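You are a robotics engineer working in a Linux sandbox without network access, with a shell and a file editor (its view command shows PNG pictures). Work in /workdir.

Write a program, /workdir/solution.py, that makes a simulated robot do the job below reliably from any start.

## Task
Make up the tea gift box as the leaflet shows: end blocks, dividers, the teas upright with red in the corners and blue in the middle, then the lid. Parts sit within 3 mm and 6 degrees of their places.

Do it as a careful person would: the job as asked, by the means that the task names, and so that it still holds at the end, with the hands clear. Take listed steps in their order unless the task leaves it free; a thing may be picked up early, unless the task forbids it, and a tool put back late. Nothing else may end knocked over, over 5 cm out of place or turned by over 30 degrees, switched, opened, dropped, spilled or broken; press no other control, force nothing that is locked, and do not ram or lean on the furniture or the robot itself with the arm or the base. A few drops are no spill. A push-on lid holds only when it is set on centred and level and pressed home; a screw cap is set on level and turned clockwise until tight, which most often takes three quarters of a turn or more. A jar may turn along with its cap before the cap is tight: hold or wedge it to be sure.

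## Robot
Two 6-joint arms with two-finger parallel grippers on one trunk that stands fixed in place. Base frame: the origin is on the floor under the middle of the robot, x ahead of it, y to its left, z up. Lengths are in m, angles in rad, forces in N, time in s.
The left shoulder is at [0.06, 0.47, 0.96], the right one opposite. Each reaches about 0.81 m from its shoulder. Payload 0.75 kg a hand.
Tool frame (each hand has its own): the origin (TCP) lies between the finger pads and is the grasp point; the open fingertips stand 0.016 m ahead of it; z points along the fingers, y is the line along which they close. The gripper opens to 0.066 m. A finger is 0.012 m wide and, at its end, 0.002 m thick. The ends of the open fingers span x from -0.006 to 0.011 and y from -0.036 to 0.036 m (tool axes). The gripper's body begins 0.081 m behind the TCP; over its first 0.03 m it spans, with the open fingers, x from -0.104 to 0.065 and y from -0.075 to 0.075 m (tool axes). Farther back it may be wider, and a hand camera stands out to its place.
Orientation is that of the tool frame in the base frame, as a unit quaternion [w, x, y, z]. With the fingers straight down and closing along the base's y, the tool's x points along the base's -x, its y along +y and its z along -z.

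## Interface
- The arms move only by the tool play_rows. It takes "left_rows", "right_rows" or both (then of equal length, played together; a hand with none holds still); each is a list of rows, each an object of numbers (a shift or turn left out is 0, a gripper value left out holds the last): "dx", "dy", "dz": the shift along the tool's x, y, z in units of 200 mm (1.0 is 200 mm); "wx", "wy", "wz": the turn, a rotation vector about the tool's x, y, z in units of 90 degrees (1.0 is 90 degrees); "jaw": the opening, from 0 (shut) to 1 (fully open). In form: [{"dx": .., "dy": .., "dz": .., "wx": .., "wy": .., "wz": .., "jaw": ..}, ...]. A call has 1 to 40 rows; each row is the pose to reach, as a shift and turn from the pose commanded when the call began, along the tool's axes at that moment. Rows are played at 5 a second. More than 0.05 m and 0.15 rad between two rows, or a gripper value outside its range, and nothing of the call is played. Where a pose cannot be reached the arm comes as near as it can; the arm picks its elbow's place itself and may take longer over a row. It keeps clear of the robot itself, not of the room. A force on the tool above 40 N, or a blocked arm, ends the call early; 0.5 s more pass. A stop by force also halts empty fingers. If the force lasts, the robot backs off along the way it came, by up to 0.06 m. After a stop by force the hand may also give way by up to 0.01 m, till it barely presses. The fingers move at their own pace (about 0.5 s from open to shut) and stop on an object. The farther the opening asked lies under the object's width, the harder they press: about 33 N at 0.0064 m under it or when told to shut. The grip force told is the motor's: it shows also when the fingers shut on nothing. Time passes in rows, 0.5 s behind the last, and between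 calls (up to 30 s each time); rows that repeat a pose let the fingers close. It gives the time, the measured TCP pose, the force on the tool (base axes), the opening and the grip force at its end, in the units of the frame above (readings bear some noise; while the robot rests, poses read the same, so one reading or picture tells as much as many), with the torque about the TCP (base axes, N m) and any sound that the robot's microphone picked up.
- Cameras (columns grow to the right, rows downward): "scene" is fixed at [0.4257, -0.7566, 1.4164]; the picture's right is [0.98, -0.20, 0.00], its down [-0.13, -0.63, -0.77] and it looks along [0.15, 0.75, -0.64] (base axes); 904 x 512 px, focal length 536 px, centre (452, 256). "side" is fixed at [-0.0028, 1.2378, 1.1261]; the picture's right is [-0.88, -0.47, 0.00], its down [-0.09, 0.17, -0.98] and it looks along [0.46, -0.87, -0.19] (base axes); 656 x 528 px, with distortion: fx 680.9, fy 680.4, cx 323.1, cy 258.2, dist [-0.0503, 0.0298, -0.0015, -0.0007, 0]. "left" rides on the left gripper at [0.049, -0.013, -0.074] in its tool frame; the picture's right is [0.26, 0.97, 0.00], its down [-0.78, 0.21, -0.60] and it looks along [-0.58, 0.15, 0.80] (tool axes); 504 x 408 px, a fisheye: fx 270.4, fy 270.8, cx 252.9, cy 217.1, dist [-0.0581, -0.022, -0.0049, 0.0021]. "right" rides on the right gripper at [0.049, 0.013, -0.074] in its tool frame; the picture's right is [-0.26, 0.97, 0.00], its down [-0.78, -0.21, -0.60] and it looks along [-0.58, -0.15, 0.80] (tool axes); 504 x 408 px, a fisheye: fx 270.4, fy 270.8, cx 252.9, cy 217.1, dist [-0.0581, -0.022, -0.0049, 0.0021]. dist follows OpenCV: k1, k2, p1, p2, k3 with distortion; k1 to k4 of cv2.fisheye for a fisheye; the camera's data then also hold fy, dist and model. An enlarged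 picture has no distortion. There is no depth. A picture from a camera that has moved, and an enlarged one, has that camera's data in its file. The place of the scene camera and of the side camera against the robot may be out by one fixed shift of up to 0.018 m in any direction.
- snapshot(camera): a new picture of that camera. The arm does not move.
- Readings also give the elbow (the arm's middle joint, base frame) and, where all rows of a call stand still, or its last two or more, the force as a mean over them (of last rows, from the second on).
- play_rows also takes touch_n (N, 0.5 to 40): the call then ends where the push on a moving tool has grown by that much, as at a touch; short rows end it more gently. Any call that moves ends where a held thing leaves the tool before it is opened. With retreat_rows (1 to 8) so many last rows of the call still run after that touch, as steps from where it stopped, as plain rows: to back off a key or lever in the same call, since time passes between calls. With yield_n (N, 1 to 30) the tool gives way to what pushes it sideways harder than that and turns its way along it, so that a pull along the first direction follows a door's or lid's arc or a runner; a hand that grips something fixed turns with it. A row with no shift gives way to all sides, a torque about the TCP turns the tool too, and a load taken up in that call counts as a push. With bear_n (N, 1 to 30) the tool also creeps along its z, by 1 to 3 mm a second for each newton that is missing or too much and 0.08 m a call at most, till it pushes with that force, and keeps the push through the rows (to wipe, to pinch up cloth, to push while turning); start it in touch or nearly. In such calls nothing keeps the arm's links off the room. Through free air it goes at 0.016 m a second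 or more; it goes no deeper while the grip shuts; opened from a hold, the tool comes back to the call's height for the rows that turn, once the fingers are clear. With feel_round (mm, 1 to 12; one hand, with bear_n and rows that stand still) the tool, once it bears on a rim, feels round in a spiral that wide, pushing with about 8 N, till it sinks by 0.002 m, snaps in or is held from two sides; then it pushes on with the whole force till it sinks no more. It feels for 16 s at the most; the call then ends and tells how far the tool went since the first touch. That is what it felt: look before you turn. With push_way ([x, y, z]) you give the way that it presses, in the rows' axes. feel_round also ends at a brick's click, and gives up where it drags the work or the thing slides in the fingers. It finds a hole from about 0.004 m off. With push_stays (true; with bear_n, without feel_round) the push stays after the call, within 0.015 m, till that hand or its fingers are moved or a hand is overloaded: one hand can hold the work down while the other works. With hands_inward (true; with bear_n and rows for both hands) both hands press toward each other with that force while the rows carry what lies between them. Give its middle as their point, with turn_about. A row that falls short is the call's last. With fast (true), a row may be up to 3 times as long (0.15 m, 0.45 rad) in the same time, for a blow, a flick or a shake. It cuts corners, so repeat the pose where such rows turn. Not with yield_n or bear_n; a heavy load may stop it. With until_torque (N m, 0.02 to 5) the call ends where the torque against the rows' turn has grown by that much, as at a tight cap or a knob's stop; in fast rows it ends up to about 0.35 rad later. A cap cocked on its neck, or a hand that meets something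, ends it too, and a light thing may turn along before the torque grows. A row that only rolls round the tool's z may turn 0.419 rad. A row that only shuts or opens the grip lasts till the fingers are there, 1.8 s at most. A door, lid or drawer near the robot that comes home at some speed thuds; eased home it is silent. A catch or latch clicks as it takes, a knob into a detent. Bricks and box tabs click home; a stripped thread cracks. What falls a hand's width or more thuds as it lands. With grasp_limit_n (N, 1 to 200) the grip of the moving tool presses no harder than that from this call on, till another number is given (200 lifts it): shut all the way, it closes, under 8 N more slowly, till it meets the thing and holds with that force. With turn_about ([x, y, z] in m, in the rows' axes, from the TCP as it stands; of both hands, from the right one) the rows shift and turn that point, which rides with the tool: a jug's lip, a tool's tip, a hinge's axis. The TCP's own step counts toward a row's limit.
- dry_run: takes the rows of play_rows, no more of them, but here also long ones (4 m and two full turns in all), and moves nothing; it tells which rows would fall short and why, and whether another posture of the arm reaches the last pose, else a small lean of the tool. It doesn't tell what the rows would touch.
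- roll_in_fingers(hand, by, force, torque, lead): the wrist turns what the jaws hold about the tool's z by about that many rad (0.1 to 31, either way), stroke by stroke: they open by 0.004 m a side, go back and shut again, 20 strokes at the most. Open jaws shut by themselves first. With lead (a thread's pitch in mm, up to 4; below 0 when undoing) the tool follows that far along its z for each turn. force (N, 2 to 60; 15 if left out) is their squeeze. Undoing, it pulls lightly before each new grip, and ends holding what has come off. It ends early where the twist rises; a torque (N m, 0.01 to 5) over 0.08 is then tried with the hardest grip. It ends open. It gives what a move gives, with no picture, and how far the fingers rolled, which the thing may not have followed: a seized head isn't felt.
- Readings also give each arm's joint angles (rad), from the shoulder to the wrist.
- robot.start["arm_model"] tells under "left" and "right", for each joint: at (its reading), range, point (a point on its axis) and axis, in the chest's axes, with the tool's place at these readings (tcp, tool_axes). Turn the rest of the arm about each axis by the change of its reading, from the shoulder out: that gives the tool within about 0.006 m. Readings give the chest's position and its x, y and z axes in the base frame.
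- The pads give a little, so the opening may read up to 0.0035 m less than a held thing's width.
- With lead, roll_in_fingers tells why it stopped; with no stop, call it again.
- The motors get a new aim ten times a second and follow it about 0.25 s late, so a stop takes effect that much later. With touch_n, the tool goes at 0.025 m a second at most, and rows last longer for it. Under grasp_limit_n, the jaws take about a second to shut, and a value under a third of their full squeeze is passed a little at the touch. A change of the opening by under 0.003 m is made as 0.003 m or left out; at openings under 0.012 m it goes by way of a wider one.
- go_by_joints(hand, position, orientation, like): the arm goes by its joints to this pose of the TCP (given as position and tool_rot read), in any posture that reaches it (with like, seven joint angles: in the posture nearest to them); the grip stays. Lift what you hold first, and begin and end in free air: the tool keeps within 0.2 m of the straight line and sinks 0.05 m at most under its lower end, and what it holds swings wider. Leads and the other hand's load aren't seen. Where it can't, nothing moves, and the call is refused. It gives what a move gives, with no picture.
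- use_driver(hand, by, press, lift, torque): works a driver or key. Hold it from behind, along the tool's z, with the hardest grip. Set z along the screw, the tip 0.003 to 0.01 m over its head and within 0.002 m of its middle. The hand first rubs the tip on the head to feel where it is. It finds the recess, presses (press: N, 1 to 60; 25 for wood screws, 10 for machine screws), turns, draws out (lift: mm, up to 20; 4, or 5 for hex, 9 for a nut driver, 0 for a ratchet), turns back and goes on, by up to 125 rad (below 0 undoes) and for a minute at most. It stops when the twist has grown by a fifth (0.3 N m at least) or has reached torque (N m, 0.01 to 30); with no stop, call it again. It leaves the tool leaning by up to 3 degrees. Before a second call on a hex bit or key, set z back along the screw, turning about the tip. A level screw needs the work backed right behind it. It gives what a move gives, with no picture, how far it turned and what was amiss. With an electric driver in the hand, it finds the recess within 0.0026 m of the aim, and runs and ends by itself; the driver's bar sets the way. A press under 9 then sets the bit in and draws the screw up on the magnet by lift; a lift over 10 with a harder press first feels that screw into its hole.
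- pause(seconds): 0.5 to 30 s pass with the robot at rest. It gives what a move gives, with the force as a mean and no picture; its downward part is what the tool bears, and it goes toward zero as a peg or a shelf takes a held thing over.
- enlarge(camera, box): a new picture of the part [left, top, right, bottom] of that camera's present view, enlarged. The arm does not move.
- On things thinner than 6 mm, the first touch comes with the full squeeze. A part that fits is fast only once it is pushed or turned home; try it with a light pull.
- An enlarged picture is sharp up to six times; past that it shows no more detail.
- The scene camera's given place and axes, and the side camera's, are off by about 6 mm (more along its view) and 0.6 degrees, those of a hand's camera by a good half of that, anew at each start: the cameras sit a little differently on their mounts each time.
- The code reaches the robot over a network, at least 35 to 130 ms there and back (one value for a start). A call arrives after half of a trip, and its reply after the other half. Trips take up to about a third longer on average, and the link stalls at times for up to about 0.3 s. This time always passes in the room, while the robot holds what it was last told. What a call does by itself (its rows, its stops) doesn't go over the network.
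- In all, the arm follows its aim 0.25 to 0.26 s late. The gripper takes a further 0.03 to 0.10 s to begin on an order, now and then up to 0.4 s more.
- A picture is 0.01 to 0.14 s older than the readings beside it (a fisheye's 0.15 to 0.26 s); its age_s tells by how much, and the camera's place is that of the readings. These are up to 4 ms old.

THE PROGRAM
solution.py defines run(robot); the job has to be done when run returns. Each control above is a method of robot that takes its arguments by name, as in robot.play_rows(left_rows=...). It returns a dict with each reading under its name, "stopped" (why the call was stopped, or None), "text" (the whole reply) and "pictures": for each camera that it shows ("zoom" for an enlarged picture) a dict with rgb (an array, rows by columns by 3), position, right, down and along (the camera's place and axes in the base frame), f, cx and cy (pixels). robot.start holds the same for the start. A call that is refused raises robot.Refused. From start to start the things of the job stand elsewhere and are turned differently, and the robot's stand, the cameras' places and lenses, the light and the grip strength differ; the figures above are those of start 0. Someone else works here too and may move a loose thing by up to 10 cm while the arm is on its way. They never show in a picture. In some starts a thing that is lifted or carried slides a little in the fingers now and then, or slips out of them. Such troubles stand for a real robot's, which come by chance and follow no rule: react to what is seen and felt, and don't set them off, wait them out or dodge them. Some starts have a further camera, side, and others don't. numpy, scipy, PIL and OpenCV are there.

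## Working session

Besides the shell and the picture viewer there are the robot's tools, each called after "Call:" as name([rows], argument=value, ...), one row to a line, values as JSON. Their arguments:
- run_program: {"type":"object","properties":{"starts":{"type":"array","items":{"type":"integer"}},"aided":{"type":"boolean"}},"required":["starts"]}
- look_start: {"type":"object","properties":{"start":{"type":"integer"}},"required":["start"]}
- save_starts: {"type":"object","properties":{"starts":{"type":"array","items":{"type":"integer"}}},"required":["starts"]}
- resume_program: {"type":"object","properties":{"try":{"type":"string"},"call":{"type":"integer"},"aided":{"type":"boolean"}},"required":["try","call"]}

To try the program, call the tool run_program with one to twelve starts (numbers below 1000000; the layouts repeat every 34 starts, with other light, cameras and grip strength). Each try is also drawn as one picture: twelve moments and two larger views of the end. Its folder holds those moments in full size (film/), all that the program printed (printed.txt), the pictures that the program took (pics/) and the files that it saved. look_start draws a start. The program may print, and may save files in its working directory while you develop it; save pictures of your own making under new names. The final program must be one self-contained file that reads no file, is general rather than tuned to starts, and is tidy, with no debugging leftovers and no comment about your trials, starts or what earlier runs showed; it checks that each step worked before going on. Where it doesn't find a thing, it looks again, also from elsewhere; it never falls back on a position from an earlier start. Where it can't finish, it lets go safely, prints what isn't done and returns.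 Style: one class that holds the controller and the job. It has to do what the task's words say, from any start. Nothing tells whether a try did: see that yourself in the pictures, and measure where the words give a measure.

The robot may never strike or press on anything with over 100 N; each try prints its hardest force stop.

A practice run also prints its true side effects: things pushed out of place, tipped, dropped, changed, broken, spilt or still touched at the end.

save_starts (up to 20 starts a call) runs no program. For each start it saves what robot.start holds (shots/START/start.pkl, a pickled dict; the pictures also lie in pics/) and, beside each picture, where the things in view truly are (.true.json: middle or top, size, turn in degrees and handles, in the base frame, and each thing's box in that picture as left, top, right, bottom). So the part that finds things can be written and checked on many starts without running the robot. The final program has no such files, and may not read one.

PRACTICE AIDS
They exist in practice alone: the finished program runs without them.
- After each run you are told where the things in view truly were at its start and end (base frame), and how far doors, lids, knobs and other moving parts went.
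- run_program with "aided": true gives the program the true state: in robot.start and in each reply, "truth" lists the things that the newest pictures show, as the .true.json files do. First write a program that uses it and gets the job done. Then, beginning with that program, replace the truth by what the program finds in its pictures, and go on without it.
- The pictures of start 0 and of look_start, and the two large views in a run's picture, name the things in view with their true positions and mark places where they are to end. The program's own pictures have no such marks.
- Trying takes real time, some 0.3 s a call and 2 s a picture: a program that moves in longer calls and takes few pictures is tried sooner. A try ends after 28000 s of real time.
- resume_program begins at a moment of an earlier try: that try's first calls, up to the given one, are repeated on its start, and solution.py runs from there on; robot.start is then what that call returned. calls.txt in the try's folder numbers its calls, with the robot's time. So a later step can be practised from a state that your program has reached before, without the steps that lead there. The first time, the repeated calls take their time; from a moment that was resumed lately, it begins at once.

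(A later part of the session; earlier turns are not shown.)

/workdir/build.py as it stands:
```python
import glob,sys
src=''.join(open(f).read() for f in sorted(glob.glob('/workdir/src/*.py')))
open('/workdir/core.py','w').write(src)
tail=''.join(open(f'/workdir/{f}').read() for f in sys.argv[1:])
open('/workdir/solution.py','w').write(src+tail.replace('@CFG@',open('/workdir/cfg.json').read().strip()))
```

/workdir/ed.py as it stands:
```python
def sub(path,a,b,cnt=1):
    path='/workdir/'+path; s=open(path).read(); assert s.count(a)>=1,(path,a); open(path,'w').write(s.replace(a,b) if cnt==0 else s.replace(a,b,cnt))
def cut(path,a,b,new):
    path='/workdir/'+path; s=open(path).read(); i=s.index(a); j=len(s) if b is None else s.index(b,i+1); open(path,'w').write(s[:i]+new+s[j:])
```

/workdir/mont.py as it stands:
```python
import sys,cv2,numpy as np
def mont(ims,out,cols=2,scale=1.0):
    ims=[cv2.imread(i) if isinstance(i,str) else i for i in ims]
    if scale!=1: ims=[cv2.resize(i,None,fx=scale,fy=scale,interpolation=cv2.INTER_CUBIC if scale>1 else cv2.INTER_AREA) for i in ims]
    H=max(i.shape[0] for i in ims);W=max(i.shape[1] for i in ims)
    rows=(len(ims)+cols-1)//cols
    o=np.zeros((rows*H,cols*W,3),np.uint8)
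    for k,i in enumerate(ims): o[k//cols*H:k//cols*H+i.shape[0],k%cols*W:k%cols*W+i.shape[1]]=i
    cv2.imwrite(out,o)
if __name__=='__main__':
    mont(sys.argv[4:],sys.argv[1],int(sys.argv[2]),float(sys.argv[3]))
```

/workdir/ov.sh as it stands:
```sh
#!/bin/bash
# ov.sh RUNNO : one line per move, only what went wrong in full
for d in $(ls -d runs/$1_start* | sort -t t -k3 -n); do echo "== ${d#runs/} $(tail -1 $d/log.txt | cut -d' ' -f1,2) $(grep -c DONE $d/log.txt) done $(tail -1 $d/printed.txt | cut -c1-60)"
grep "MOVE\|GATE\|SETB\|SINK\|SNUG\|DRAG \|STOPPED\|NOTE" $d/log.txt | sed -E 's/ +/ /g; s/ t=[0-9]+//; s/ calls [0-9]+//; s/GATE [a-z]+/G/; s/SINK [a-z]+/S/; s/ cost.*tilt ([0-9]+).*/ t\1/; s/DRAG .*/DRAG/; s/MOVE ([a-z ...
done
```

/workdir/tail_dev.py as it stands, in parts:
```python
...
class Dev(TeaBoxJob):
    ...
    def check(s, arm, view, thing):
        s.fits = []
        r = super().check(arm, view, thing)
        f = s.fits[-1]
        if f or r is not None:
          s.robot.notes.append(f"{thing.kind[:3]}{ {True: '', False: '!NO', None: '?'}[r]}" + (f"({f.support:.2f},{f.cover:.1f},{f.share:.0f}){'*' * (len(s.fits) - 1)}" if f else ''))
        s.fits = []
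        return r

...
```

```bash
cd /workdir; cat src/35_grasps* src/55_plan* src/70_job*
```

```text
# ---------------------------------------------------------------- the job's places and grasps
# The work frame is the base frame with its origin raised to the bench top.

BENCH_HEIGHT = 0.74                         # a first guess; the pictures measure it
FLOOR, PITCH = 4 * MM, 47 * MM              # the box's floor, and from cell to cell
CLEAR = 80 * MM                             # what is carried passes over everything at this height
STAND_FRONT = 0.24                          # the robot's own stand is higher than the parts
PICTURE = [110, 30, 400, 300]               # the part of a hand camera's view that is used
TALL_PICTURE = [130, 0, 380, 280]           # the same with a divider in the hand
TEAS, DIVIDERS = ('yellow', 'blue', 'red'), ('long', 'cross')
COUNTS = {'box': 1, 'lid': 1, 'rack': 1, 'leaflet': 1, 'block': 2, 'red': 4, 'yellow': 4, 'blue': 1}
SURVEYS = {'left': np.array([(0.42, 0.10), (0.62, 0.10), (0.63, 0.38), (0.40, 0.36)]),
           'right': np.array([(0.48, 0.03), (0.42, -0.14), (0.64, -0.12), (0.65, -0.42), (0.40, -0.40)])}
PLACES = (
    [('block', flat(-side * 77.3 * MM, 0, math.pi * (side < 0), FLOOR)) for side in (1, -1)]
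    + [('long', flat(0, side * PITCH / 2, 0, FLOOR)) for side in (1, -1)]
    + [('cross', flat(side * PITCH / 2, 0, math.pi / 2, FLOOR)) for side in (1, -1)]
    + [('yellow', flat(i * PITCH, j * PITCH, 0, FLOOR)) for i, j in ((1, 0), (-1, 0), (0, 1), (0, -1))]
    + [('blue', flat(0, 0, 0, FLOOR))]
    + [('red', flat(i * PITCH, j * PITCH, 0, FLOOR)) for i in (1, -1) for j in (1, -1)]
    + [('lid', flat(0, 0, 0, 27 * MM))])
MIDDLE = 10                                 # once this place is filled, the teas hide the dividers
PHASES = (('block',), ('long',), ('cross',), TEAS + ('lid',))
UNREACHABLE = 60.0                          # a cost from which on a way of holding is ruled out
EXTRA_MOVE = 3.5                            # the cost of setting a part down on the way, or of a drag


def grip(width, opening, force, top, depth, yaws, tilts, weight, leans=(0,), offsets=(0,)):
    """How a part is held, in millimetres, newtons and degrees; weight is how much exactness it needs.

    The tool's poses are in the part's frame. Leaning and off-centre ones only serve to move it about the
    bench; held are the poses once the part has turned square to the fingers.
    """
    def tools(ways):
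        return np.array([flat(0, 0, yaw * DEG, (top - depth) * MM) @ shift(offset * MM)
                         @ pointing(0, tilt * DEG, lean * DEG) @ inv(PINCH) for yaw, tilt, lean, offset in ways])

    ways = np.array(list(itertools.product(yaws, tilts, leans, offsets)), float)
    _, tilt, lean, offset = ways.T
    return Bag(width=width * MM, opening=opening * MM, force=force, weight=weight, tools=tools(ways),
               held=tools(ways * (1, 1, 0, 1)), plain=(lean == 0) & (offset == 0) & (tilt < 45),
               cost=((tilt - 3) / 22) ** 2 + (tilt < 0) * 0.3 + (lean / 7) ** 2 + np.abs(offset) / 25)


def gate(level, play, search=(0, 0), aside=0.0, pitch=0.0, sway=0.0):
    """A rim or a gap that a part has to pass on its way in, in millimetres and degrees.

    level is the height of the middle of its foot there, play how far off it may be along its own axes, and
    search how far apart further tries are along the box's. It is held aside along its length and pitched,
    with one end or the other leading, and the wrist sways it about to feel for the gap.
    """
    return Bag(level=level * MM, play=np.array(play) * MM, search=np.array(search) * MM, sway=sway * DEG,
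               offsets=[pose(rot_y(end * pitch * DEG), (end * aside * MM, 0, 0)) for end in (1, -1)])


TILTS = (-20, -10, 0, 7, 14, 21, 28)
FAR_TILTS = TILTS + (35, 42, 49)
GRIPS = {'block': grip(16, 36, 26, 56, 12, (90, -90), FAR_TILTS, 1.2, (0, -15, 15, -28, 28), (0, -30, -52)),
         'long': grip(3, 16, 30, 36, 11, (0,), TILTS, 2.0),
         'cross': grip(3, 16, 30, 36, 10, (0,), TILTS, 1.4),
         'red': grip(41, 62, 10, 52.5, 10, (0,), FAR_TILTS, 1.4, (0, -18, 18), (0, -9)),
         'yellow': grip(41, 62, 10, 52.5, 10, (0,), FAR_TILTS, 1.4),
         'lid': grip(22, 50, 30, 58, 12, range(0, 180, 20), TILTS + (35,), 1.5)}
GRIPS['blue'] = GRIPS['red']
GATES = {'block': [gate(40, (4, 3, 3), (2, 2))],
         'long': [gate(67.2, (1.2, 1.0, 2), (1.0, 0.5), pitch=-5, sway=2.2),
                  gate(54.3, (4, 4, 7), (0.8, 0.3), aside=-1.5, pitch=-5, sway=2.2)],
         'cross': [gate(40, (0.9, 0.9, 2), (0.6, 1.1))],
         **dict.fromkeys(TEAS, [gate(60, (1.5, 1.5, 3), (-1.5, 0.5)), gate(40, (0.8, 0.8, 2.5), (1.3, 1.5))])}
PROBE_DEPTH = 5.5 * MM
PROBES = ((0, 0), (1, 1), (1, -1), (-1, 1), (-1, -1), (0, 0))
BLOCK_SLANTS = np.array([flat(36 * MM, 0, turn * DEG) for turn in (24, -24)])
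WALL_PINCHES = np.array([shift(x * MM, y * MM, 28 * MM) @ pointing(yaw * DEG + turn, tilt * DEG) @ inv(PINCH)
                         for along in (-47, 0, 47) for side in (1, -1)
                         for x, y, yaw in ((along, side * 71.2, 0), (side * 87.2, along * 0.8, 90))
                         for turn in (0, math.pi) for tilt in (0, 12, 24, 34)])
WALL_COSTS = 8 * (1 + WALL_PINCHES[:, 2, 2])
WALL_OPENING = 22 * MM


def symmetries(form):
    return np.array([flat(0, 0, 2 * math.pi * k / form.repeats) for k in range(form.repeats)])


def turned_like(T, wanted, repeats):
    """Of the poses in which a shape looks as at T, the one whose yaw is nearest to the wanted one's."""
    apart = yaw_of(wanted) - yaw_of(T)
    return T @ flat(0, 0, apart - wrap(apart, 2 * math.pi / repeats))


def hand_points(opening):
    """Points on the outside of the fingers, the gripper's body and its cameras, in the tool's frame."""
    points = [(4 + x, side * (opening / MM / 2 + 1.25 + 0.452 * h), 16 - h) for side in (-1, 1)
              for h in (0, 5, 10, 16, 24, 36, 50, 66) for x in (-5.1 - 0.357 * h, 0, 5.1 + 0.194 * h)]
    for xs, ys, zs in (((-20, 20), (-75, 75), (-81,)), ((35, 67), (-28, 0, 28), (-68, -95)),
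                       ((-104, -70), (-25, 25), (-81, -120)), ((-40, 40), (-40, 40), (-190,))):
        points += list(cuboid(xs, ys, zs))
    return np.array(points) * MM


def corners_of(form):
    return cuboid(*zip(form.low, form.high))


def footprint(form):
    """Points at most 25 mm apart over the rectangle that a shape covers."""
    xs, ys = (np.linspace(low, high, int((high - low) / 0.025) + 2) for low, high in zip(form.low[:2], form.high))
    return cuboid(xs, ys, (0,))


def carry_points(poses, points):
    """The points at each of an array of poses."""
    return np.swapaxes(poses[..., :3, :3] @ points.T + poses[..., :3, 3:], -1, -2)


def distance_to(form, T, points):
    """About how far points are from a shape at pose T; below zero they are in it."""
    local = apply(inv(T), points)
    apart = np.maximum(form.low - local, local - form.high).max(-1)
    near = apart < 30 * MM
    heights = local[near] @ form.planes[:, :3].T + form.planes[:, 3]
    apart[near] = np.maximum.reduceat(heights, form.starts, axis=1).min(1) if near.any() else 0
    return apart


def flat_distance(form, poses, points):
    """How far the nearest of some points is from a shape's footprint, at each of an array of poses."""
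    local = (points[:, :2] - poses[..., None, :2, 3]) @ poses[..., :2, :2]
    beyond = np.maximum(form.low[:2] - local, local - form.high[:2])
    return (np.linalg.norm(np.maximum(beyond, 0), axis=-1) + np.minimum(beyond.max(-1), 0)).min(-1)


def lifted(poses, height):
    poses = poses.copy()
    poses[..., 2, 3] += height
    return poses


Setback = RuntimeWarning                    # a step went wrong, and the job goes on from what is seen



    # ------------------------------------------------------------ planning
    # Costs come in arrays that end in the axes arm, symmetry of the part, grasp.

    def clearance(self, points, without):
        """The least distance from the known things of each set of points."""
        least = points[..., 2].min(-1)
        for thing in self.things:
            if not thing.lost and thing not in without:
                least = np.minimum(least, distance_to(thing.form, self.where(thing), points).min(-1))
        return least

    def crowding(self, tools, opening, without):
        room = self.clearance(carry_points(tools, hand_points(opening)), without)
        return UNREACHABLE * (room < 2.5 * MM) + (np.maximum(10 * MM - room, 0) / (5 * MM)) ** 2

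    def drop_height(self, tools, thing):
        """How far over its place a part has to be let go so that the fingers touch nothing else."""
        heights = np.arange(0, 21, 4) * MM
        points = carry_points(tools, hand_points(GRIPS[thing.kind].width + 6 * MM))
        room = np.array([self.clearance(points + (0, 0, height), [thing]) for height in heights])
        return np.where(room > 1.5 * MM, heights.reshape((-1,) + (1,) * (room.ndim - 1)), 1.0).min(0)

    @staticmethod
    def tools_at(kind, poses, grasps=None):
        grasps = GRIPS[kind].tools[GRIPS[kind].plain] if grasps is None else grasps
        return (poses[..., None, :, :] @ symmetries(SHAPES[kind]))[..., None, :, :] @ grasps

    def hold_costs(self, tools, weight=0.6, lift=CLEAR):
        return np.stack([np.maximum(self.strain(arm, tools, weight), self.strain(arm, lifted(tools, lift), weight))
                         for arm in self.arms], -3)

    def pick_costs(self, thing, plain=True):
        """After setbacks these are shaken up, so that the same grasp is not tried again and again."""
        grip = GRIPS[thing.kind]
        chosen = grip.plain | (not plain)
        tools = self.tools_at(thing.kind, self.where(thing), grip.tools[chosen])
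        costs = self.hold_costs(tools) + self.crowding(tools, grip.opening, [thing]) + grip.cost[chosen]
        return costs + self.rng.uniform(0, 1.5 * min(max(self.setbacks - 1, 0), 4), costs.shape)

    def put_costs(self, kind, poses):
        """What it costs to put parts in at these poses; a block goes in at a slant."""
        costs = self.hold_costs(self.tools_at(kind, poses), GRIPS[kind].weight)
        if kind == 'block':
            slanted = [self.hold_costs(self.tools_at(kind, poses @ slant)) for slant in BLOCK_SLANTS]
            costs = np.maximum(costs, np.minimum(*slanted))
        return costs

    def place_costs(self, thing, index):
        seat = self.where(self.box) @ PLACES[index][1]
        drop = self.drop_height(self.tools_at(thing.kind, seat), thing) / (10 * MM if thing.kind in TEAS else 0.5 * MM)
        return self.put_costs(thing.kind, seat) + np.minimum(drop ** 2, UNREACHABLE)

    def spare(self, kind):
        return [thing for thing in self.of_kind(kind) if not thing.lost and thing not in self.filled]

    def free_poses(self, form, count, margin):
        """Random poses at which a shape stands on the part of the bench that is known to be there."""
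        poses = np.array([flat(*self.rng.uniform(*self.bench), self.rng.uniform(-math.pi, math.pi))
                          for _ in range(count)])
        corners = carry_points(poses, corners_of(form))[..., :2]
        return poses[((corners > self.bench[0] + margin) & (corners < self.bench[1] - margin)).all((1, 2))]

    def sweeps(self, sites):
        """The poses through which the box is dragged to each site."""
        start = self.box.pose
        return np.array([[between(start, site, t) for t in np.linspace(0, 1, 11)] for site in sites])

    def in_the_way(self, sweeps):
        """The other things on the bench, and for each whether it is in the way of each sweep."""
        things = [thing for thing in self.on_bench() if thing is not self.box]
        room = np.array([flat_distance(self.box.form, sweeps, apply(thing.pose, footprint(thing.form)))
                         for thing in things])
        return things, (room < np.minimum(room[..., :1] - 2 * MM, 13 * MM)).any(-1)

    def drag_costs(self, sweeps):
        """The cost of each sweep for each arm and pinch of the box's wall."""
        poses = np.concatenate([sweeps, lifted(sweeps[:, [0, -1]], 55 * MM)], 1)
        costs = self.hold_costs(poses[:, :, None] @ WALL_PINCHES, 0.4, 0.0).max(-2)
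        return costs + self.crowding(self.box.pose @ WALL_PINCHES, WALL_OPENING, [self.box]) + WALL_COSTS

    def free_spots(self, thing, sweep=()):
        """Poses on the bench at which a part is clear of the others and of the box's way."""
        spots = self.free_poses(thing.form, 700, 0.0)
        obstacles = [(other.form, other.pose) for other in self.on_bench() if other is not thing]
        for form, T in obstacles + [(self.box.form, T) for T in sweep]:
            spots = spots[flat_distance(thing.form, spots, apply(T, footprint(form))) > 24 * MM]
        return spots

    def stages(self, thing, sweep=()):
        """Free spots for a part, and what it costs to bring it there and to pick it up again."""
        spots, grip = self.free_spots(thing, sweep), GRIPS[thing.kind]
        picks, puts = self.pick_costs(thing, False), self.hold_costs(self.tools_at(thing.kind, spots, grip.held))
        way = np.linalg.norm(spots[:, :2, 3] - thing.pose[:2, 3], axis=1)[:, None, None]
        return Bag(spots=spots, picks=picks, puts=puts, there=picks.min(-2) + puts.min(-2) + way + EXTRA_MOVE,
                   again=puts.min(-2)[..., grip.plain] + grip.cost[grip.plain])

    def fetch_costs(self, thing):
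        """What it costs to get a part into each plain grasp of each arm, by way of a spot if need be."""
        costs = self.pick_costs(thing).min(-2)
        if thing.parent is None:
            stages = self.stages(thing)
            via = stages.there.min((1, 2), keepdims=True) + stages.again
            costs = np.minimum(costs, via.min(0, initial=UNREACHABLE))
        return np.minimum(costs, costs.min() + 20) if thing.parent is None else costs

    def site_costs(self, sites, places):
        """What it costs to fill these places with the box at each of some sites."""
        total = 0
        for kind in dict.fromkeys(PLACES[index][0] for index in places):
            picks = np.array([self.fetch_costs(thing) for thing in self.spare(kind)])
            poses = sites[:, None] @ np.array([PLACES[index][1] for index in places if PLACES[index][0] == kind])
            puts = self.put_costs(kind, poses).min(-2)
            pairs = (puts[:, :, None] + picks).min((-2, -1))
            if kind in TEAS:
                total = total + (pairs.min(1).sum(1) + pairs.min(2).sum(1)) / 2
            else:
                both = [np.minimum(np.diagonal(order, 0, 1, 2), 3 * EXTRA_MOVE + order.min((1, 2))[:, None]).sum(1)
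                        for order in (pairs, pairs[:, ::-1])]
                total = total + np.minimum(*both)
        return total

    def choose_site(self, places, effort):
        """Where the box is best dragged for these places; None if that is not worth the effort."""
        sites = self.free_poses(self.box.form, 2500, 0.0)
        sweeps = self.sweeps(sites[np.abs(sites[:, 1, 3]) < 0.35])
        things, blocked = self.in_the_way(sweeps)
        costs = [UNREACHABLE if thing.kind in ('rack', 'leaflet') else EXTRA_MOVE for thing in things] @ blocked
        sweeps, costs = sweeps[costs < UNREACHABLE], costs[costs < UNREACHABLE]
        costs += [sum(np.multiply(gap(sweep[0], sweep[-1]), (4, 0.4))) for sweep in sweeps]
        costs += self.drag_costs(sweeps).min((1, 2)) + effort
        sites, costs = sweeps[costs < UNREACHABLE, -1], costs[costs < UNREACHABLE]
        best = np.argmin(np.r_[0, costs] + self.site_costs(np.concatenate([[self.box.pose], sites]), places))
        return sites[best - 1] if best else None

    def staging(self, thing, onward=0.0, sweep=()):
        """The best way to set a part down elsewhere, given what each arm and grasp cost from there on."""
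        stages, grip, turns = self.stages(thing, sweep), GRIPS[thing.kind], symmetries(thing.form)
        later = np.minimum(stages.again + onward, stages.again + 20 + np.min(onward)).min((1, 2), keepdims=True)
        total = stages.there + later
        for best in np.argsort(total, axis=None)[:80]:
            spot, side, grasp = np.unravel_index(best, total.shape)
            target = stages.spots[spot] @ turns[stages.puts[spot, side, :, grasp].argmin()]
            if self.crowding((target @ grip.held[grasp])[None], grip.opening, [thing])[0] < 1:
                return Bag(cost=total[spot, side, grasp], thing=thing, arm=self.arms[side], place=None, target=target,
                           turn=turns[stages.picks[side, :, grasp].argmin()], grasp=grip.tools[grasp],
                           held=grip.held[grasp])
        return Bag(cost=math.inf, thing=thing)

    def transfer(self, thing, index):
        """The best way to bring a part straight to a place in the box."""
        picks, puts = self.pick_costs(thing), self.place_costs(thing, index)
        total, grip, turns = picks.min(1) + puts.min(1), GRIPS[thing.kind], symmetries(thing.form)
        side, grasp = np.unravel_index(total.argmin(), total.shape)
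        return Bag(cost=total.min(), thing=thing, arm=self.arms[side], place=index, onward=puts.min(1),
                   turn=turns[picks[side, :, grasp].argmin()], grasp=grip.tools[grip.plain][grasp],
                   held=grip.held[grip.plain][grasp], target=PLACES[index][1] @ turns[puts[side, :, grasp].argmin()])

    def next_move(self, places):
        """The best next move toward filling one of the first kind of these places."""
        kind = PLACES[places[0]][0]
        moves = [self.transfer(thing, index) for thing in self.spare(kind) for index in places
                 if PLACES[index][0] == kind]
        best = min(moves, key=lambda move: move.cost)
        if best.cost > 2 * EXTRA_MOVE and best.thing.parent is None:
            onward = np.min([move.onward for move in moves], 0)
            best = min(best, self.staging(best.thing, onward), key=lambda move: move.cost)
        return best

    # ------------------------------------------------------------ the job

    def open_places(self):
        """The places of the present phase that are still to be filled."""
        empty = [index for index, thing in enumerate(self.filled) if thing is None]
        phase = next(phase for phase in PHASES if PLACES[empty[0]][0] in phase)
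        return [index for index in empty if PLACES[index][0] in phase]

    def move_box(self, places):
        """Drags the box to where the arms reach these places well, clearing its way first."""
        for effort in (0.5, 1.5, 3):
            site = self.choose_site(places, effort * EXTRA_MOVE)
            if site is None:
                return
            sweep = self.sweeps([site])
            for thing, blocked in zip(*self.in_the_way(sweep)):
                if blocked[0]:
                    self.carry_out(self.staging(thing, sweep=sweep[0]))
            self.drag(site)

    def take_stock(self):
        """Finds whatever is not known, and learns which way round the blocks and the rack stand."""
        for thing in self.things:
            if thing.lost and self.bench is not None:
                spot = self.where(thing)[:2, 3]
                self.survey(min(self.free_arms(), key=lambda arm: -arm.side * spot[1]), [spot])
        for turn in range(3):
            for arm in self.arms:
                if arm.gains is None or any(thing.lost for thing in self.things):
                    aside = self.rng.uniform(-0.06, 0.06, 2) * (turn + self.setbacks > 0)
                    self.survey(arm, SURVEYS[arm.name] + aside)
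        for thing in self.things:
            if thing.lost:
                raise Setback(f'a {thing.kind} is not found')
            if not thing.sides_known:
                self.inspect(thing)
        if self.bench is None:
            corners = np.vstack([apply(thing.pose, corners_of(thing.form)) for thing in self.on_bench()])
            self.bench = np.array([corners.min(0), corners.max(0)])[:, :2]
            self.split_rack()
            for radius in (0.35, 0.25):
                self.follow(self.eye, self.overview(self.box.pose[:3, 3], radius), [self.box], 8, self.things)

    def step(self):
        """Fills one more place, or brings a part nearer to it."""
        self.take_stock()
        places = self.open_places()
        for index, block in enumerate(self.filled[:2]):
            if block and places[0] in (2, 3):
                if apply(inv(PLACES[index][1]) @ block.pose, [(0, -0.068, 0), (0, 0.068, 0)])[:, 0].max() > 1.5 * MM:
                    self.snug(index)
        if self.move:
            return self.deliver()
        if not any(thing.kind in TEAS for thing in self.filled if thing):
            if all(self.filled[:6]):
                middles = np.array([thing.pose[:2, 3] for thing in self.filled[2:6]])
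                self.drift = np.clip([middles[2:, 0].mean(), middles[:2, 1].mean()], -MM, MM)
            self.move_box(places)
        self.carry_out(self.next_move(places))

    def recover(self):
        """After a setback, a part that has left the fingers counts as lost."""
        if self.move:
            arm, thing = self.move.arm, self.move.thing
            self.settle()
            self.settle()
            if not self.grips(arm, GRIPS[thing.kind].width):
                self.lay_on_bench(thing, self.where(thing), 30)
                thing.lost, self.move = True, None
                self.set_jaws(arm, JAW_SPAN)

    def do_job(self):
        for arm in self.arms:
            self.anchor(arm)
        done = 0
        for _ in range(120):
            if all(self.filled) or self.setbacks > 8:
                break
            try:
                self.step()
            except Setback as trouble:
                print('Setback:', trouble)
                self.setbacks += 1
                self.recover()
            if sum(map(bool, self.filled)) > done:
                done, self.setbacks = sum(map(bool, self.filled)), 0
        self.wind_up()

    def wind_up(self):
        """Sets down what is still held, takes the hands away and tells how the job stands."""
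        for _ in range(3):
            try:
                if self.move:
                    arm, thing = self.move.arm, self.move.thing
                    self.set_down(arm, thing, self.handy_spot(arm, thing, inv(thing.pose)))
                for arm in self.arms:
                    self.park(arm)
                break
            except Setback:
                self.recover()
        missing = [kind for (kind, _), thing in zip(PLACES, self.filled) if thing is None]
        print('Not done, still to be put in: ' + ', '.join(missing) if missing else 'The gift box is made up.')
```

```bash
cd /workdir; python - <<'E'
from ed import *
sub('tail_dev.py' if 'f = s.fits[-1]' in open('tail_dev.py').read() else 'tail.py', "f = s.fits[-1]\n", "f = s.fits[-1] if s.fits else None\n")
E
./ov.sh 029; grep -v " move \| look \| eye " runs/029_start80/log.txt | cut -c1-200 | head -50
```

```text
== 029_start72 #610 t=626 10 done IndexError: list index out of range
 blo blo lon lon cro cro DRAG
  #345 M yel r9 t14 | !yellow is not seen | NOTE survey right 1 ['yellow']
 yel yel
  #450 M yel r8 t28 | G 60 ok | G 40 X | G 40 ok | S 13 ok
 yel blu
== 029_start73 #771 t=877 12 done IndexError: list index out of range
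 blo DRAG stage-yel DRAG stage-blo blo
  #215 M lon l2 t21 | G 67 X | G 67 X | G 67 X | G 67 ok | G 54 ok | S 5 ok
  #300 M lon l3 t21 | G 67 X | G 67 ok | G 54 X | G 67 X | G 67 ok | G 54 ok | S 5 ok
 DRAG cro cro DRAG yel yel yel yel blu
== 029_start74 #726 t=759 11 done IndexError: list index out of range
 DRAG blo blo stage-red DRAG
  #218 M lon l2 t14 | G 67 X | G 67 X | G 67 X | G 67 X | G 67 ok | G 54 ok | S 5 ok
  #313 M lon l3 t14 | G 67 X | G 67 ok | G 54 ok | S 5 ok
 cro cro yel yel yel yel blu
== 029_start75 #629 t=703 10 done IndexError: list index out of range
 DRAG blo blo DRAG lon lon cro cro DRAG yel yel yel yel blu
== 029_start76 #657 t=708 11 done IndexError: list index out of range
 DRAG blo stage-blo blo
  #177 M lon l3 t21 | G 67 ok | G 54 X | G 54 ok | S 5 ok
 lon DRAG cro cro DRAG yel yel yel yel blu
== 029_start77 #692 t=787 11 done IndexError: list index out of range
  #44 DRAG | !box is not seen
  #55 DRAG | !box is not seen | NOTE survey left 1 ['box']
 DRAG blo blo DRAG lon
  #245 M lon l3 t7 | G 67 X | G 67 X | G 67 ok | G 54 ok | S 5 ok
 cro cro stage-yel DRAG yel yel yel yel blu
== 029_start78 #714 t=780 12 done IndexError: list index out of range
 DRAG blo blo DRAG DRAG lon lon DRAG cro cro
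  #399 M red lNone t14 | !red has moved
 stage-red stage-yel DRAG yel yel yel yel blu
== 029_start79 #722 t=828 12 done IndexError: list index out of range
 DRAG blo blo
  #157 M lon l2 t0 | G 67 X | G 67 ok | G 54 ok | S 5 ok
  #222 M lon l3 t7 | G 67 X | G 67 X | G 67 X | G 67 ok | G 54 X | G 54 ok | S 5 ok
 cro cro stage-red stage-red DRAG
  #458 M yel r7 t7 | G 60 ok | G 40 X | G 40 ok | S 5 ok
 yel yel yel blu
== 029_start80 #150 t=230 2 done Not done, still to be put in: long, long, cross, cross, yell
 DRAG blo blo
  #149 M lon l3 t0 | !no way is found to move the long
  #149 M lon l3 t0 | !no way is found to move the long
  #149 M lon l2 t0 | !no way is found to move the long
  #149 M lon l3 t0 | !no way is found to move the long
  #149 M lon l2 t0 | !no way is found to move the long
  #149 M lon l3 t14 | !no way is found to move the long
  #149 M lon l2 t7 | !no way is found to move the long
  #149 M lon l2 t0 | !no way is found to move the long
  #149 M lon l2 t7 | !no way is found to move the long
== 029_start81 #703 t=783 11 done IndexError: list index out of range
 DRAG blo DRAG blo lon SNUG
  #238 M lon l2 t0 | G 67 X | G 67 ok | G 54 ok | S 5 ok
 cro cro stage-yel DRAG yel yel yel yel
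  #637 M blu r10 t21 | G 60 ok | G 40 X | G 40 X | G 40 ok | S 21 ok
== 029_start82 #712 t=789 13 done IndexError: list index out of range
 stage-red DRAG blo blo DRAG
  #190 M lon l2 t7 | G 67 X | G 67 X | G 67 ok | G 54 ok | S 5 ok
 lon cro cro stage-red
  #423 M red lNone t0 | !red has moved
 stage-red DRAG yel yel yel yel blu
== 029_start83 #719 t=794 11 done IndexError: list index out of range
 stage-yel DRAG blo DRAG blo DRAG
  #204 M lon l2 t14 | G 67 X | G 67 X | G 67 X | G 67 ok | G 54 ok | S 5 ok
 SNUG
  #301 M lon l3 t14 | G 67 ok | G 54 X | G 54 ok | S 5 ok
 DRAG cro cro DRAG yel yel yel yel blu
#2 t=2 STEP 0
#2 t=2 SURVEY left 4 
#16 t=22 SURVEY right 5 
#35 t=71 SIDE rack [0.4  0.31] 89 evidence -5.8
#38 t=75 SIDE block [0.44 0.04] 20 evidence 5.0
#42 t=86 SIDE block [ 0.65 -0.18] -56 evidence -5.1
#44 t=86 DRAG [ 0.6  -0.02] 17.900343046588095 -> [ 0.61 -0.05] -45.391156061289834
#56 t=102    jaws r 0 -> 2.7 14.8
#58 t=108    jaws r 22 -> 21.7 0.1
#62 t=110 DRAGGED [-1.11 -1.43  0.    0.    0.    0.15]
#62 t=110 MOVE block right place 0 cost 4.3 tilt 35 [0.44 0.04]
#70 t=123    jaws r 0 -> 14.8 24.2
#86 t=137 GATE block 40 ok calls 9
#100 t=149    jaws r 29 -> 28.9 0.1
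#106 t=154 VIEW blo [-0.4 -0.9  0.6 -0.1 -0.1  0. ]
#106 t=154 TRUE groove [-77.8  -0.1  32. ] y0 t0
#106 t=154 DONE block [-0.36 -0.91  0.58 -0.06 -0.1   0.04]
#106 t=154 STEP 1
#106 t=154 MOVE block right place 1 cost 4.8 tilt 42 [ 0.65 -0.18]
#114 t=165    jaws r 0 -> 14.8 24.2
#130 t=178 GATE block 40 ok calls 9
#144 t=189    jaws r 29 -> 28.9 0.0
#149 t=194 VIEW blo [-0.4 -0.8  0.6 -0.1 -0.1 -0. ] | blo [-0.3 -0.1  0.8  0.1  0.   0.1]
#149 t=194 TRUE groove [-77.1  -0.7  32. ] y1 t0 | groove [77.1  0.7 32. ] y1 t0
#149 t=194 DONE block [-0.28 -0.11  0.78  0.07  0.02  0.11]
#149 t=194 STEP 2
#149 t=194 MOVE long left place 3 cost 71.7 tilt 0 [0.35 0.31]
#149 t=194 STEP 2
#149 t=194 MOVE long left place 3 cost 71.7 tilt 0 [0.35 0.31]
#149 t=194 STEP 2
#149 t=194 MOVE long left place 2 cost 71.9 tilt 0 [0.42 0.31]
#149 t=194 STEP 2
#149 t=194 MOVE long left place 3 cost 72.0 tilt 0 [0.35 0.31]
#149 t=194 STEP 2
#149 t=194 MOVE long left place 2 cost 71.8 tilt 0 [0.42 0.31]
#149 t=194 STEP 2
#149 t=194 MOVE long left place 3 cost 72.2 tilt 14 [0.42 0.31]
#149 t=194 STEP 2
#149 t=194 MOVE long left place 2 cost 71.9 tilt 7 [0.35 0.31]
#149 t=194 STEP 2
#149 t=194 MOVE long left place 2 cost 71.9 tilt 0 [0.42 0.31]
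#149 t=194 STEP 2
#149 t=194 MOVE long left place 2 cost 71.8 tilt 7 [0.35 0.31]
```

```bash
cd /workdir; cat src/60_handle*
```

```text
    # ------------------------------------------------------------ handling the parts

    def set_jaws(self, arm, opening, **options):
        if not self.send(arm, [arm.command], opening, **options):
            self.anchor(arm)

    def hover(self, arm, tool, opening=None, extra=0.0):
        """Clears the other arm away and travels to a pose straight over this one."""
        self.make_room(arm)
        points = self.outer_points(arm) if opening is None else hand_points(opening)
        self.travel(arm, lifted(tool, CLEAR + extra - apply(tool, points)[:, 2].min()), opening)

    def need(self, arm, thing, *others):
        """Looks at a thing that has to be in view; the box may also show by what stands in it."""
        for _ in range(2):
            seen = self.look(arm, thing, *others)
            if thing in seen or len({id(other) for other in seen if other.parent is thing}) > 2:
                return
        thing.lost |= thing.parent is None and self.setbacks > 0
        raise Setback(f'the {thing.kind} is not seen where it should be')

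    @staticmethod
    def grips(arm, width):
        """Whether the shut fingers have something of this width between them."""
        return max(width - 5 * MM, 0.7 * MM) < arm.opening < width + 3 * MM

    def close_on(self, arm, thing, grasp, opening, width, force):
        """Brings the fingers round a thing by sight and shuts them."""
        def sighted(*others):
            expected = self.where(thing)
            self.need(arm, thing, *others)
            distance, angle = gap(expected, self.where(thing))
            if distance > 25 * MM or angle > 15 * DEG:
                raise Setback(f'the {thing.kind} has moved')
            return self.where(thing) @ grasp

        self.hover(arm, self.where(thing) @ grasp, opening)
        self.glide(arm, lifted(sighted(*[thing.parent] * bool(thing.parent)), 21 * MM), learn=0.7)
        goal, tips = sighted(), PINCH[None, :3, 3]
        axes = rot_z(math.atan2(goal[1, 1], goal[0, 1]))
        self.home_in(arm, lifted(goal, 20 * MM), tips, axes, np.array([3, 4, 6]) * MM)
        self.home_in(arm, goal, tips, axes, np.array([1.3, 2.5, 2.0]) * MM)
        self.set_jaws(arm, 0.0, grasp_limit_n=force)
        if not self.grips(arm, width):
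            self.set_jaws(arm, opening)
            raise Setback(f'the fingers did not shut on the {thing.kind}')

    def pick(self, move):
        """Takes a part up. In a leaning grasp it may stay upright or turn square to the fingers."""
        arm, thing, grip = move.arm, move.thing, GRIPS[move.thing.kind]
        self.close_on(arm, thing, move.grasp, grip.opening, grip.width, grip.force)
        off = untwist(inv(PINCH) @ inv(self.where(arm.hand)) @ self.where(thing) @ move.grasp @ PINCH)
        kept = (1, 0, 1, 0, 1, len(thing.form.drums))
        sigmas = (1.5, 0.25, 0.25, 0.6, 0.5, 0.35) if grip.width < 5 * MM else (1.2, 1.2, 1.1, 1.2, 1.2, 0.7)
        square, upright = (PINCH @ twist(off * kept) @ inv(tool @ PINCH) for tool in (move.held, move.grasp))
        doubt = untwist(inv(square) @ upright) / 2
        self.put(thing, arm.hand, square @ twist(doubt), sigmas)
        self.cov[thing.at, thing.at] += np.outer(doubt, doubt)
        self.move, move.tries = move, 0
        self.rise(arm)
        self.need(arm, thing)

    def lay_on_bench(self, thing, T, doubt):
        self.put(thing, None, flat(T[0, 3], T[1, 3], yaw_of(T)), (doubt, doubt, 0, 0, 0, doubt))

    def set_down(self, arm, thing, target):
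        self.hover(arm, target @ inv(thing.pose))
        self.look(arm, thing, extra=3)
        self.glide(arm, lifted(target, 12 * MM) @ inv(thing.pose), learn=0.7)
        self.look(arm, thing)
        self.glide(arm, lifted(target, -0.5 * MM) @ inv(thing.pose), step=6 * MM, learn=0)
        self.set_jaws(arm, GRIPS[thing.kind].opening)
        self.lay_on_bench(thing, self.where(thing), 4)
        self.move = None
        self.lift(arm, 25 * MM)
        self.need(arm, thing)

    def handy_spot(self, arm, thing, grasp):
        """The free spot at which the arm holds a part best in this grasp."""
        spots = self.free_spots(thing)
        costs = self.hold_costs((spots @ grasp)[None])[self.arms.index(arm), 0]
        return spots[np.argmin(costs + self.crowding(spots @ grasp, GRIPS[thing.kind].opening, [thing]))]

    def true_up(self, arm, thing):
        """Presses a divider that has pivoted in the fingers onto the bench, which turns it back."""
        grasp = pose(self.move.held[:3, :3], (inv(thing.pose) @ PINCH)[:3, 3]) @ inv(PINCH)
        tool = self.handy_spot(arm, thing, grasp) @ grasp
        self.hover(arm, tool)
        self.glide(arm, lifted(tool, -1 * MM), step=4 * MM, learn=0)
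        self.put(thing, arm.hand, inv(grasp), (2, 0.25, 1.5, 0.6, 1.5, 0.35))
        self.rise(arm)
        self.need(arm, thing)

    def drag(self, site):
        """Pinches a wall of the box and draws it over the bench."""
        costs = self.drag_costs(self.sweeps([site]))[0]
        side, pinch = np.unravel_index(costs.argmin(), costs.shape)
        arm, box = self.arms[side], self.box
        if costs.min() >= UNREACHABLE:
            raise Setback('the box is out of reach')
        self.close_on(arm, box, WALL_PINCHES[pinch], WALL_OPENING, 3 * MM, 14)
        start, held = box.pose, inv(box.pose) @ self.where(arm.hand)
        distance, angle = gap(start, site)
        count = int(max(distance / (14 * MM), angle / 0.08)) + 4
        eased = (1 - np.cos(np.linspace(0, math.pi, count + 1)[1:])) / 2
        try:
            tools = np.array([between(start, site, t) @ held for t in eased])
            self.play(arm, self.joints_for(arm, lifted(tools, 1 * MM)), learn=0)
        finally:
            self.lay_on_bench(box, self.where(arm.hand) @ inv(held), 6)
            self.set_jaws(arm, WALL_OPENING)
        self.rise(arm)
        self.need(arm, box)

    def seat_of(self, kind, target):
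        """Where the parts that are in the box leave room for the next one, in the box's frame."""
        if kind in DIVIDERS:
            a, b = (thing.pose[:2, 3] for thing in self.guides(kind))
            return flat(*(a + b) / 2, wrap(math.atan2(a[1] - b[1], a[0] - b[0]), math.pi / 2)) @ target
        if kind in TEAS:
            middle = np.abs(target[:2, 3]) < PITCH / 2
            return shift(*np.where(middle, self.drift, self.drift / 2 + 0.7 * MM * np.sign(target[:2, 3]))) @ target
        return target

    def guides(self, kind):
        return {'long': self.filled[:2], 'cross': self.filled[2:4]}.get(kind, [])

    def over(self, thing, seat, height):
        """The tool pose at which a held part is over a seat in the box, with its foot at this height."""
        return self.where(self.box) @ lifted(seat, height - seat[2, 3]) @ inv(thing.pose)

    def in_box(self, thing):
        return inv(self.where(self.box)) @ self.where(thing)

    def watch(self, arm, thing):
        """Looks at a held part, and at the box and the parts that guide it."""
        self.need(arm, thing, self.box, *self.guides(thing.kind))

    def has_reached(self, thing, seat, height, margin):
        """Whether no corner of a held part's foot is more than a margin over where it was to go."""
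        feet = corners_of(thing.form)[::2]
        wanted = apply(lifted(seat, height - seat[2, 3]), feet)
        return (apply(self.in_box(thing), feet) - wanted)[:, 2].max() < margin

    def pass_gate(self, arm, thing, gate, mouth):
        """Lines a held part up by sight just over a gap and feels its way in; False if it is held up."""
        self.glide(arm, self.over(thing, mouth(gate), gate.level + (8 if gate.sway else 12) * MM))
        self.watch(arm, thing)
        goal = self.over(thing, mouth(gate), gate.level + 3.5 * MM)
        self.home_in(arm, goal, apply(thing.pose, corners_of(thing.form)[::2]), (goal @ thing.pose)[:3, :3], gate.play)
        t = np.linspace(0, 1, 41)[1:] if gate.sway else np.ones(1)
        heights = gate.level + np.interp(t, (0, 1), (2.5 * MM, -PROBE_DEPTH))
        path = self.joints_for(arm, np.array([self.over(thing, mouth(gate), height) for height in heights]))
        path[:, 5] += gate.sway * np.sin(8 * math.pi * t)
        self.play(arm, path, learn=0)
        self.loosen(thing, 0.5)
        self.loosen(self.box, 0.25)
        self.watch(arm, thing)
        return self.has_reached(thing, mouth(gate), gate.level - PROBE_DEPTH, 3.0 * MM)

    def pass_gates(self, arm, thing, target):
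        """Takes a held part through its gates, trying round about; gives the seat that it found, or None.

        A divider's end that is held up pivots in the fingers, so the other end leads next.
        """
        def mouth(gate):
            return shift(*nudge) @ self.seat_of(thing.kind, target) @ gate.offsets[end]

        gates, outward = GATES[thing.kind], np.where(target[:2, 3] < -MM, -1, 1)
        level, misses = 0, [0] * len(gates)
        while level < len(gates):
            if sum(misses) == len(PROBES):
                return None
            gate = gates[level]
            nudge = PROBES[misses[level]] * gate.search * outward * (0.7, 1.0, 1.4)[self.move.tries % 3]
            if level == 0:
                nudge[0] -= 0.04 * target[0, 3] * (thing.kind in TEAS)
                end = int(inv(thing.pose)[0, 2] - self.move.held[0, 2] > 0.11)
            if self.pass_gate(arm, thing, gate, mouth):
                level += 1
                continue
            misses[level] += 1
            if level and not self.has_reached(thing, mouth(gates[0]), gates[0].level - PROBE_DEPTH, 2.5 * MM):
                level = 0
        return shift(*nudge / 2) @ self.seat_of(thing.kind, target)

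    def sink(self, arm, thing, seat, height):
        """Lowers a part that has found its way in; False if it is held up."""
        start = self.in_box(thing)[2, 3]
        for level in np.linspace(start, height, int(abs(start - height) / (19 * MM)) + 2)[1:]:
            self.glide(arm, self.over(thing, seat, level), step=4 * MM, learn=0)
            self.loosen(thing, 0.2)
            self.watch(arm, thing)
            if not self.has_reached(thing, seat, max(level, seat[2, 3]), 5 * MM):
                return False
        return True

    def trim(self, arm, thing, target, height):
        """Shifts a part that is in its place to the very middle of its play; a divider takes the others along."""
        for _ in range(5):
            if np.linalg.norm((self.in_box(thing) - target)[:2, 3]) < 0.85 * MM:
                return
            self.play(arm, self.joints_for(arm, self.over(thing, target, height))[None], learn=0.6)

    def fit_block(self, arm, thing, target):
        """Turns a block that is between the box's sides square to them, and pushes it up to the end wall."""
        self.glide(arm, self.over(thing, self.in_box(thing), 27 * MM), learn=0)
        self.glide(arm, self.over(thing, target @ shift(34 * MM), 25 * MM), learn=0)
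        self.watch(arm, thing)
        self.glide(arm, self.over(thing, target @ shift(7 * MM), FLOOR + 6 * MM), step=8 * MM, learn=0.3)
        self.watch(arm, thing)
        self.glide(arm, self.over(thing, target @ shift(-6 * MM), FLOOR + 5 * MM), step=3 * MM, learn=0)
        self.watch(arm, thing)
        return self.has_reached(thing, target, FLOOR, 10 * MM)

    def fit_lid(self, arm, lid, target):
        """Hooks one corner of the lid over the box's, draws the box along by it and lets the rest down."""
        def held(out, height, tip):
            seat = target @ pose(rot(np.array([-1.2, 1, 0]) * tip * DEG), np.array([out, out, 0]) * MM)
            return self.over(lid, seat, height * MM)

        self.glide(arm, held(0, 79, 2.5))
        self.watch(arm, lid)
        stages = np.array([(0, 70, 2.5), (0.5, 55, 2.5), (2.5, 42.5, 2.5), (-4, 42, 2.5), (-6, 33, 0)])
        goal, feet = held(*stages[0]), apply(lid.pose, corners_of(lid.form)[::2])
        self.home_in(arm, goal, feet, (goal @ lid.pose)[:3, :3], np.array([1.0, 1.0, 2]) * MM)
        way = [held(*stage) for a, b in zip(stages, stages[1:]) for stage in np.linspace(a, b, 9)[1:]]
        self.play(arm, self.joints_for(arm, np.array(way)), learn=0)
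        self.loosen(lid, 0.3)
        self.lay_on_bench(self.box, self.box.pose @ target @ shift(-5 * MM, -5 * MM) @ inv(target), 2.5)
        self.watch(arm, lid)
        return self.has_reached(lid, target, 33 * MM, 8 * MM) and self.sink(arm, lid, target, target[2, 3] - 4 * MM)

    def work_in(self, arm, thing, target):
        """Takes a held part through its gates and down to its place; False if it is held up on the way."""
        kind, rest, slant = thing.kind, target[2, 3], np.eye(4)
        if kind == 'block':
            slant = min(BLOCK_SLANTS, key=lambda slant: self.strain(arm, self.over(thing, target @ slant, 0.06)))
        self.hover(arm, self.over(thing, target @ slant, 0.0))
        if kind == 'lid':
            return self.fit_lid(arm, thing, target)
        self.need(arm, self.box, thing)
        seat = self.pass_gates(arm, thing, target @ slant)
        if seat is None:
            return False
        if kind == 'block':
            return self.fit_block(arm, thing, target)
        if kind in TEAS:
            seat = target
            rest += min(self.drop_height(self.over(thing, seat, rest)[None], thing)[0], 20 * MM)
        if not self.sink(arm, thing, seat, rest + 1 * MM):
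            return False
        if kind != 'long':
            self.trim(arm, thing, target, rest + 1 * MM)
        return True

    def insert(self, arm, thing, index, target):
        """Puts a held part in its place in the box and lets it go."""
        if not self.work_in(arm, thing, target):
            raise Setback(f'the {thing.kind} does not go in')
        self.set_jaws(arm, GRIPS[thing.kind].width + (7 if thing.kind in TEAS else 13) * MM)
        self.put(thing, self.box, target, (1.2, 1.2, 0.6, 0.6, 0.6, 1.2))
        self.filled[index], self.move = thing, None
        self.lift(arm, 25 * MM)
        self.confirm(arm, index, target)

    def confirm(self, arm, index, target):
        """Looks whether a part lies in its place; one that does not counts as spare again."""
        thing = self.filled[index]
        for tries in range(3):
            seen = thing in self.view_box(arm, 0.5 * tries)
            if seen and (tries or gap(thing.pose, target)[0] < 4.5 * MM):
                break
            self.put(thing, self.box, lifted(target, 5 * MM), (4, 4, 9, 4, 4, 4))
        if not seen or thing.pose[2, 3] - target[2, 3] > 5 * MM or lean_of(thing.pose) > 5 * DEG:
            self.filled[index], thing.lost = None, not seen
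            raise Setback(f'the {thing.kind} does not lie in its place')

    def snug(self, index):
        """Pinches a block and the wall behind it together."""
        block, grip = self.filled[index], GRIPS['block']
        grasps = shift(-2 * MM, 0, -20 * MM) @ grip.tools[grip.plain]
        tools = self.where(block) @ grasps
        costs = self.hold_costs(tools[None])[:, 0] + self.crowding(tools, 38 * MM, [block]) + grip.cost[grip.plain]
        costs[[arm not in self.free_arms() for arm in self.arms]] = UNREACHABLE
        side, best = np.unravel_index(costs.argmin(), costs.shape)
        if costs[side, best] < UNREACHABLE:
            arm = self.arms[side]
            self.close_on(arm, block, grasps[best], 38 * MM, 18.5 * MM, 10)
            self.set_jaws(arm, 34 * MM)
            self.put(block, self.box, PLACES[index][1], (0.7, 1.2, 0.4, 0.4, 0.4, 0.5))
            self.loosen(self.box, 1.0)
            self.view_box(arm)

    def view_box(self, arm, turn=0.0):
        """Looks into the box from above."""
        tools = np.array([self.aim_at(arm, self.box.pose[:2, 3], 0.13, roll) for roll in (0, 0.8, -0.8, 1.6, -1.6)])
        turns = np.abs(self.joints_for(arm, tools)[:, 5] - arm.q[5] - turn)
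        self.travel(arm, tools[np.argmin(self.strain(arm, tools) + turns)], JAW_SPAN)
        return self.look(arm, self.box, *[thing for thing in self.filled if thing], extra=0)

    def rehearse(self, arm, tool):
        """Looks at the box from where the hand will be with the lid, which shows the arm's error just there."""
        parts = [thing for thing in self.filled if thing]
        self.hover(arm, self.where(self.box) @ tool, GRIPS['lid'].opening, 70 * MM)
        self.need(arm, self.box, *parts)
        self.glide(arm, lifted(self.where(self.box) @ tool, 30 * MM))
        self.loosen(self.box, 0.5)
        self.look(arm, self.box, *parts)

    def carry_out(self, move):
        if move.cost >= UNREACHABLE:
            raise Setback(f'no way is found to move the {move.thing.kind}')
        self.turn_frame(move.thing, move.turn)
        if move.thing.kind == 'lid' and move.place is not None:
            self.rehearse(move.arm, move.target @ move.grasp)
        self.pick(move)
        self.deliver()

    def deliver(self):
        """Takes the held part where it is to go. One that keeps failing is set aside, to be taken anew."""
        move, arm, thing = self.move, self.move.arm, self.move.thing
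        move.tries += 1
        if thing.kind in DIVIDERS and gap(inv(thing.pose), move.held)[1] > 11 * DEG:
            self.true_up(arm, thing)
        if move.tries > 2 and thing.kind not in DIVIDERS:
            self.set_down(arm, thing, self.handy_spot(arm, thing, inv(thing.pose)))
        elif move.place is None:
            self.set_down(arm, thing, move.target)
        else:
            self.insert(arm, thing, move.place, move.target)
```

```bash
cd /workdir; python build.py tail.py tail_dev.py; cat dev.py; cat t_plan.py | head -40; ls runs/029_start80/st | grep step
```

```text
import os
os.environ['OMP_NUM_THREADS']='1'; os.environ['OPENBLAS_NUM_THREADS']='1'
import pickle,sys,time,json,glob,copy
_src=''.join(open(f).read() for f in sorted(glob.glob('/workdir/src/*.py')))
open('/workdir/core.py','w').write(_src)
exec(compile(_src,'/workdir/core.py','exec'))
cv2.setNumThreads(1)
from mont import mont
np.set_printoptions(precision=2,suppress=True,linewidth=200)
U6=np.array([MM]*3+[DEG]*3)
def kind_of(i,t):
    n=t['name']
    return {'tea gift box':'box','grooved end block':'block','long divider':'long','cross divider':'cross','tea tube':'yellow'}.get(n) or ('blue' if i==11 else 'red')
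def true_things(truth): return [(kind_of(i,t),flat(*t['centre'][:2],(t['yaw']+180*('block' in t['name']))*DEG,t['foot_top_z'][0]-.74)) for i,t in enumerate(truth)]
def draw(im,m,col=None,txt=None):
    for p,b in zip(m.samples.pixel,m.borne): cv2.circle(im,(int(p[0]*16),int(p[1]*16)),13,col or ((255,0,255) if b>.5 else (0,0,255)),-1,cv2.LINE_AA,4)
    if txt: p=m.samples.pixel.mean(0); cv2.putText(im,txt,(int(p[0])-25,int(p[1])),0,.42,(0,0,0),3); cv2.putText(im,txt,(int(p[0])-25,int(p[1])),0,.42,(255,255,0),1)
def load(path):
    TeaBoxJob.eye=None
    d=pickle.load(open(path,'rb')); job=TeaBoxJob.__new__(TeaBoxJob); vars(job).update(d['state']); job.robot=None
    for t in job.things: t.form=FULL_RACK if t.kind=='rack' and len(t.form.solids)>1 else SHAPES[t.kind]
    if 'jpg' in d.get('picture',{}): d['picture']['rgb']=cv2.imdecode(d['picture']['jpg'],1)
    return job,d
def bgr(p): return np.ascontiguousarray(p['rgb'][...,::-1])
def wire(job,arm,view,im,col=(0,255,255)):
    back=inv(job.camera(arm))
    for t in job.things:
        if t.lost: continue
        s=visible_edges(view,(t.form,back@job.where(t)),job.scene(arm,[t]))
        for p in s.pixel: cv2.circle(im,(int(p[0]*16),int(p[1]*16)),10,col,-1,cv2.LINE_AA,4)
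    return im
from dev import *
from t_scan import TRUTH
LL=pickle.load(open('v/lidleaf.pkl','rb'))
class Fake(TeaBoxJob):
    def __init__(s,k):
        super().__init__(Bag(start=pickle.load(open(f'shots/{k}/start.pkl','rb'))))
        s.out=[]; tr=true_things(TRUTH(k)); assert len(tr)==16,len(tr)
        lid=LL[k].get('lid') if k not in(7,19,20) else flat(.6,.34,0)
        dv=[P for kk,P in tr if kk in('long','cross')]; R=dv[0].copy(); R[:3,3]=np.mean([x[:3,3] for x in dv],0)*[1,1,0]
        for kind,P in tr+[('lid',lid),('leaflet',LL[k]['leaflet']),('rack',R)]:
            if kind in('long','cross'): s.add_thing(kind,s.rack,inv(R)@P,np.zeros(6)); continue
            t=next(t for t in s.of_kind(kind) if t.lost); t.pose=P; t.lost=False
        s.rack.form=SHAPES['rack']
        pts=np.vstack([apply(t.pose,corners_of(t.form)) for t in s.on_bench()])[:,:2]; s.bench=np.array([pts.min(0),pts.max(0)])
        s.extra=0; s.far={}
    def note(s,arm,tool,key):
        q=s.joints_for(arm,lifted(tool,0.04)); r=.606*math.cos((q[2]-BEND)/2); t=math.acos(-tool[2,2])/DEG
        a=s.far.setdefault(key,[0,0]); a[0]=max(a[0],r); a[1]=max(a[1],t)
    def take_stock(s): pass
    def drag(s,site):
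        c=s.drag_costs(s.sweeps([site])).min()
        s.out.append(f'D({np.linalg.norm(site[:2,3]-s.box.pose[:2,3])*100:.0f}cm,{wrap(yaw_of(site)-yaw_of(s.box.pose))/DEG:.0f},c{c:.0f})'); s.box.pose=site
    def carry_out(s,m):
        if m.cost>=UNREACHABLE: raise Setback('no way')
        if m.place is None:
            s.out.append(f'S{m.thing.kind[:2]}{m.cost:.0f}'); m.thing.pose=m.target
        else:
            s.note(m.arm,s.where(s.box)@m.target@m.grasp,m.thing.kind if m.thing.kind not in TEAS else 'tea')
            s.out.append(f'{m.thing.kind[:2]}{m.arm.name[0].upper()}{m.cost:.0f}'); m.thing.parent=s.box; m.thing.pose=m.target; s.filled[m.place]=m.thing
if __name__=='__main__':
  for k in eval(sys.argv[1]):
    j=Fake(k); t0=time.time()
    for n in range(40):
        if all(j.filled): break
        try: j.step()
        except Setback as e: j.out.append('FAIL'); break
    print(k,f'{time.time()-t0:.0f}s x0={j.bench[0,0]:.2f}',' '.join(o for o in j.out if o[:2] not in('ye','re') or int(o[3:])>7),'|',' '.join(f'{a[:2]}{b[0]*100:.0f}/{b[1]:.0f}' for a,b in j.far.items()),flush=True)
step0002.pkl
step0106.pkl
step0149.pkl
```

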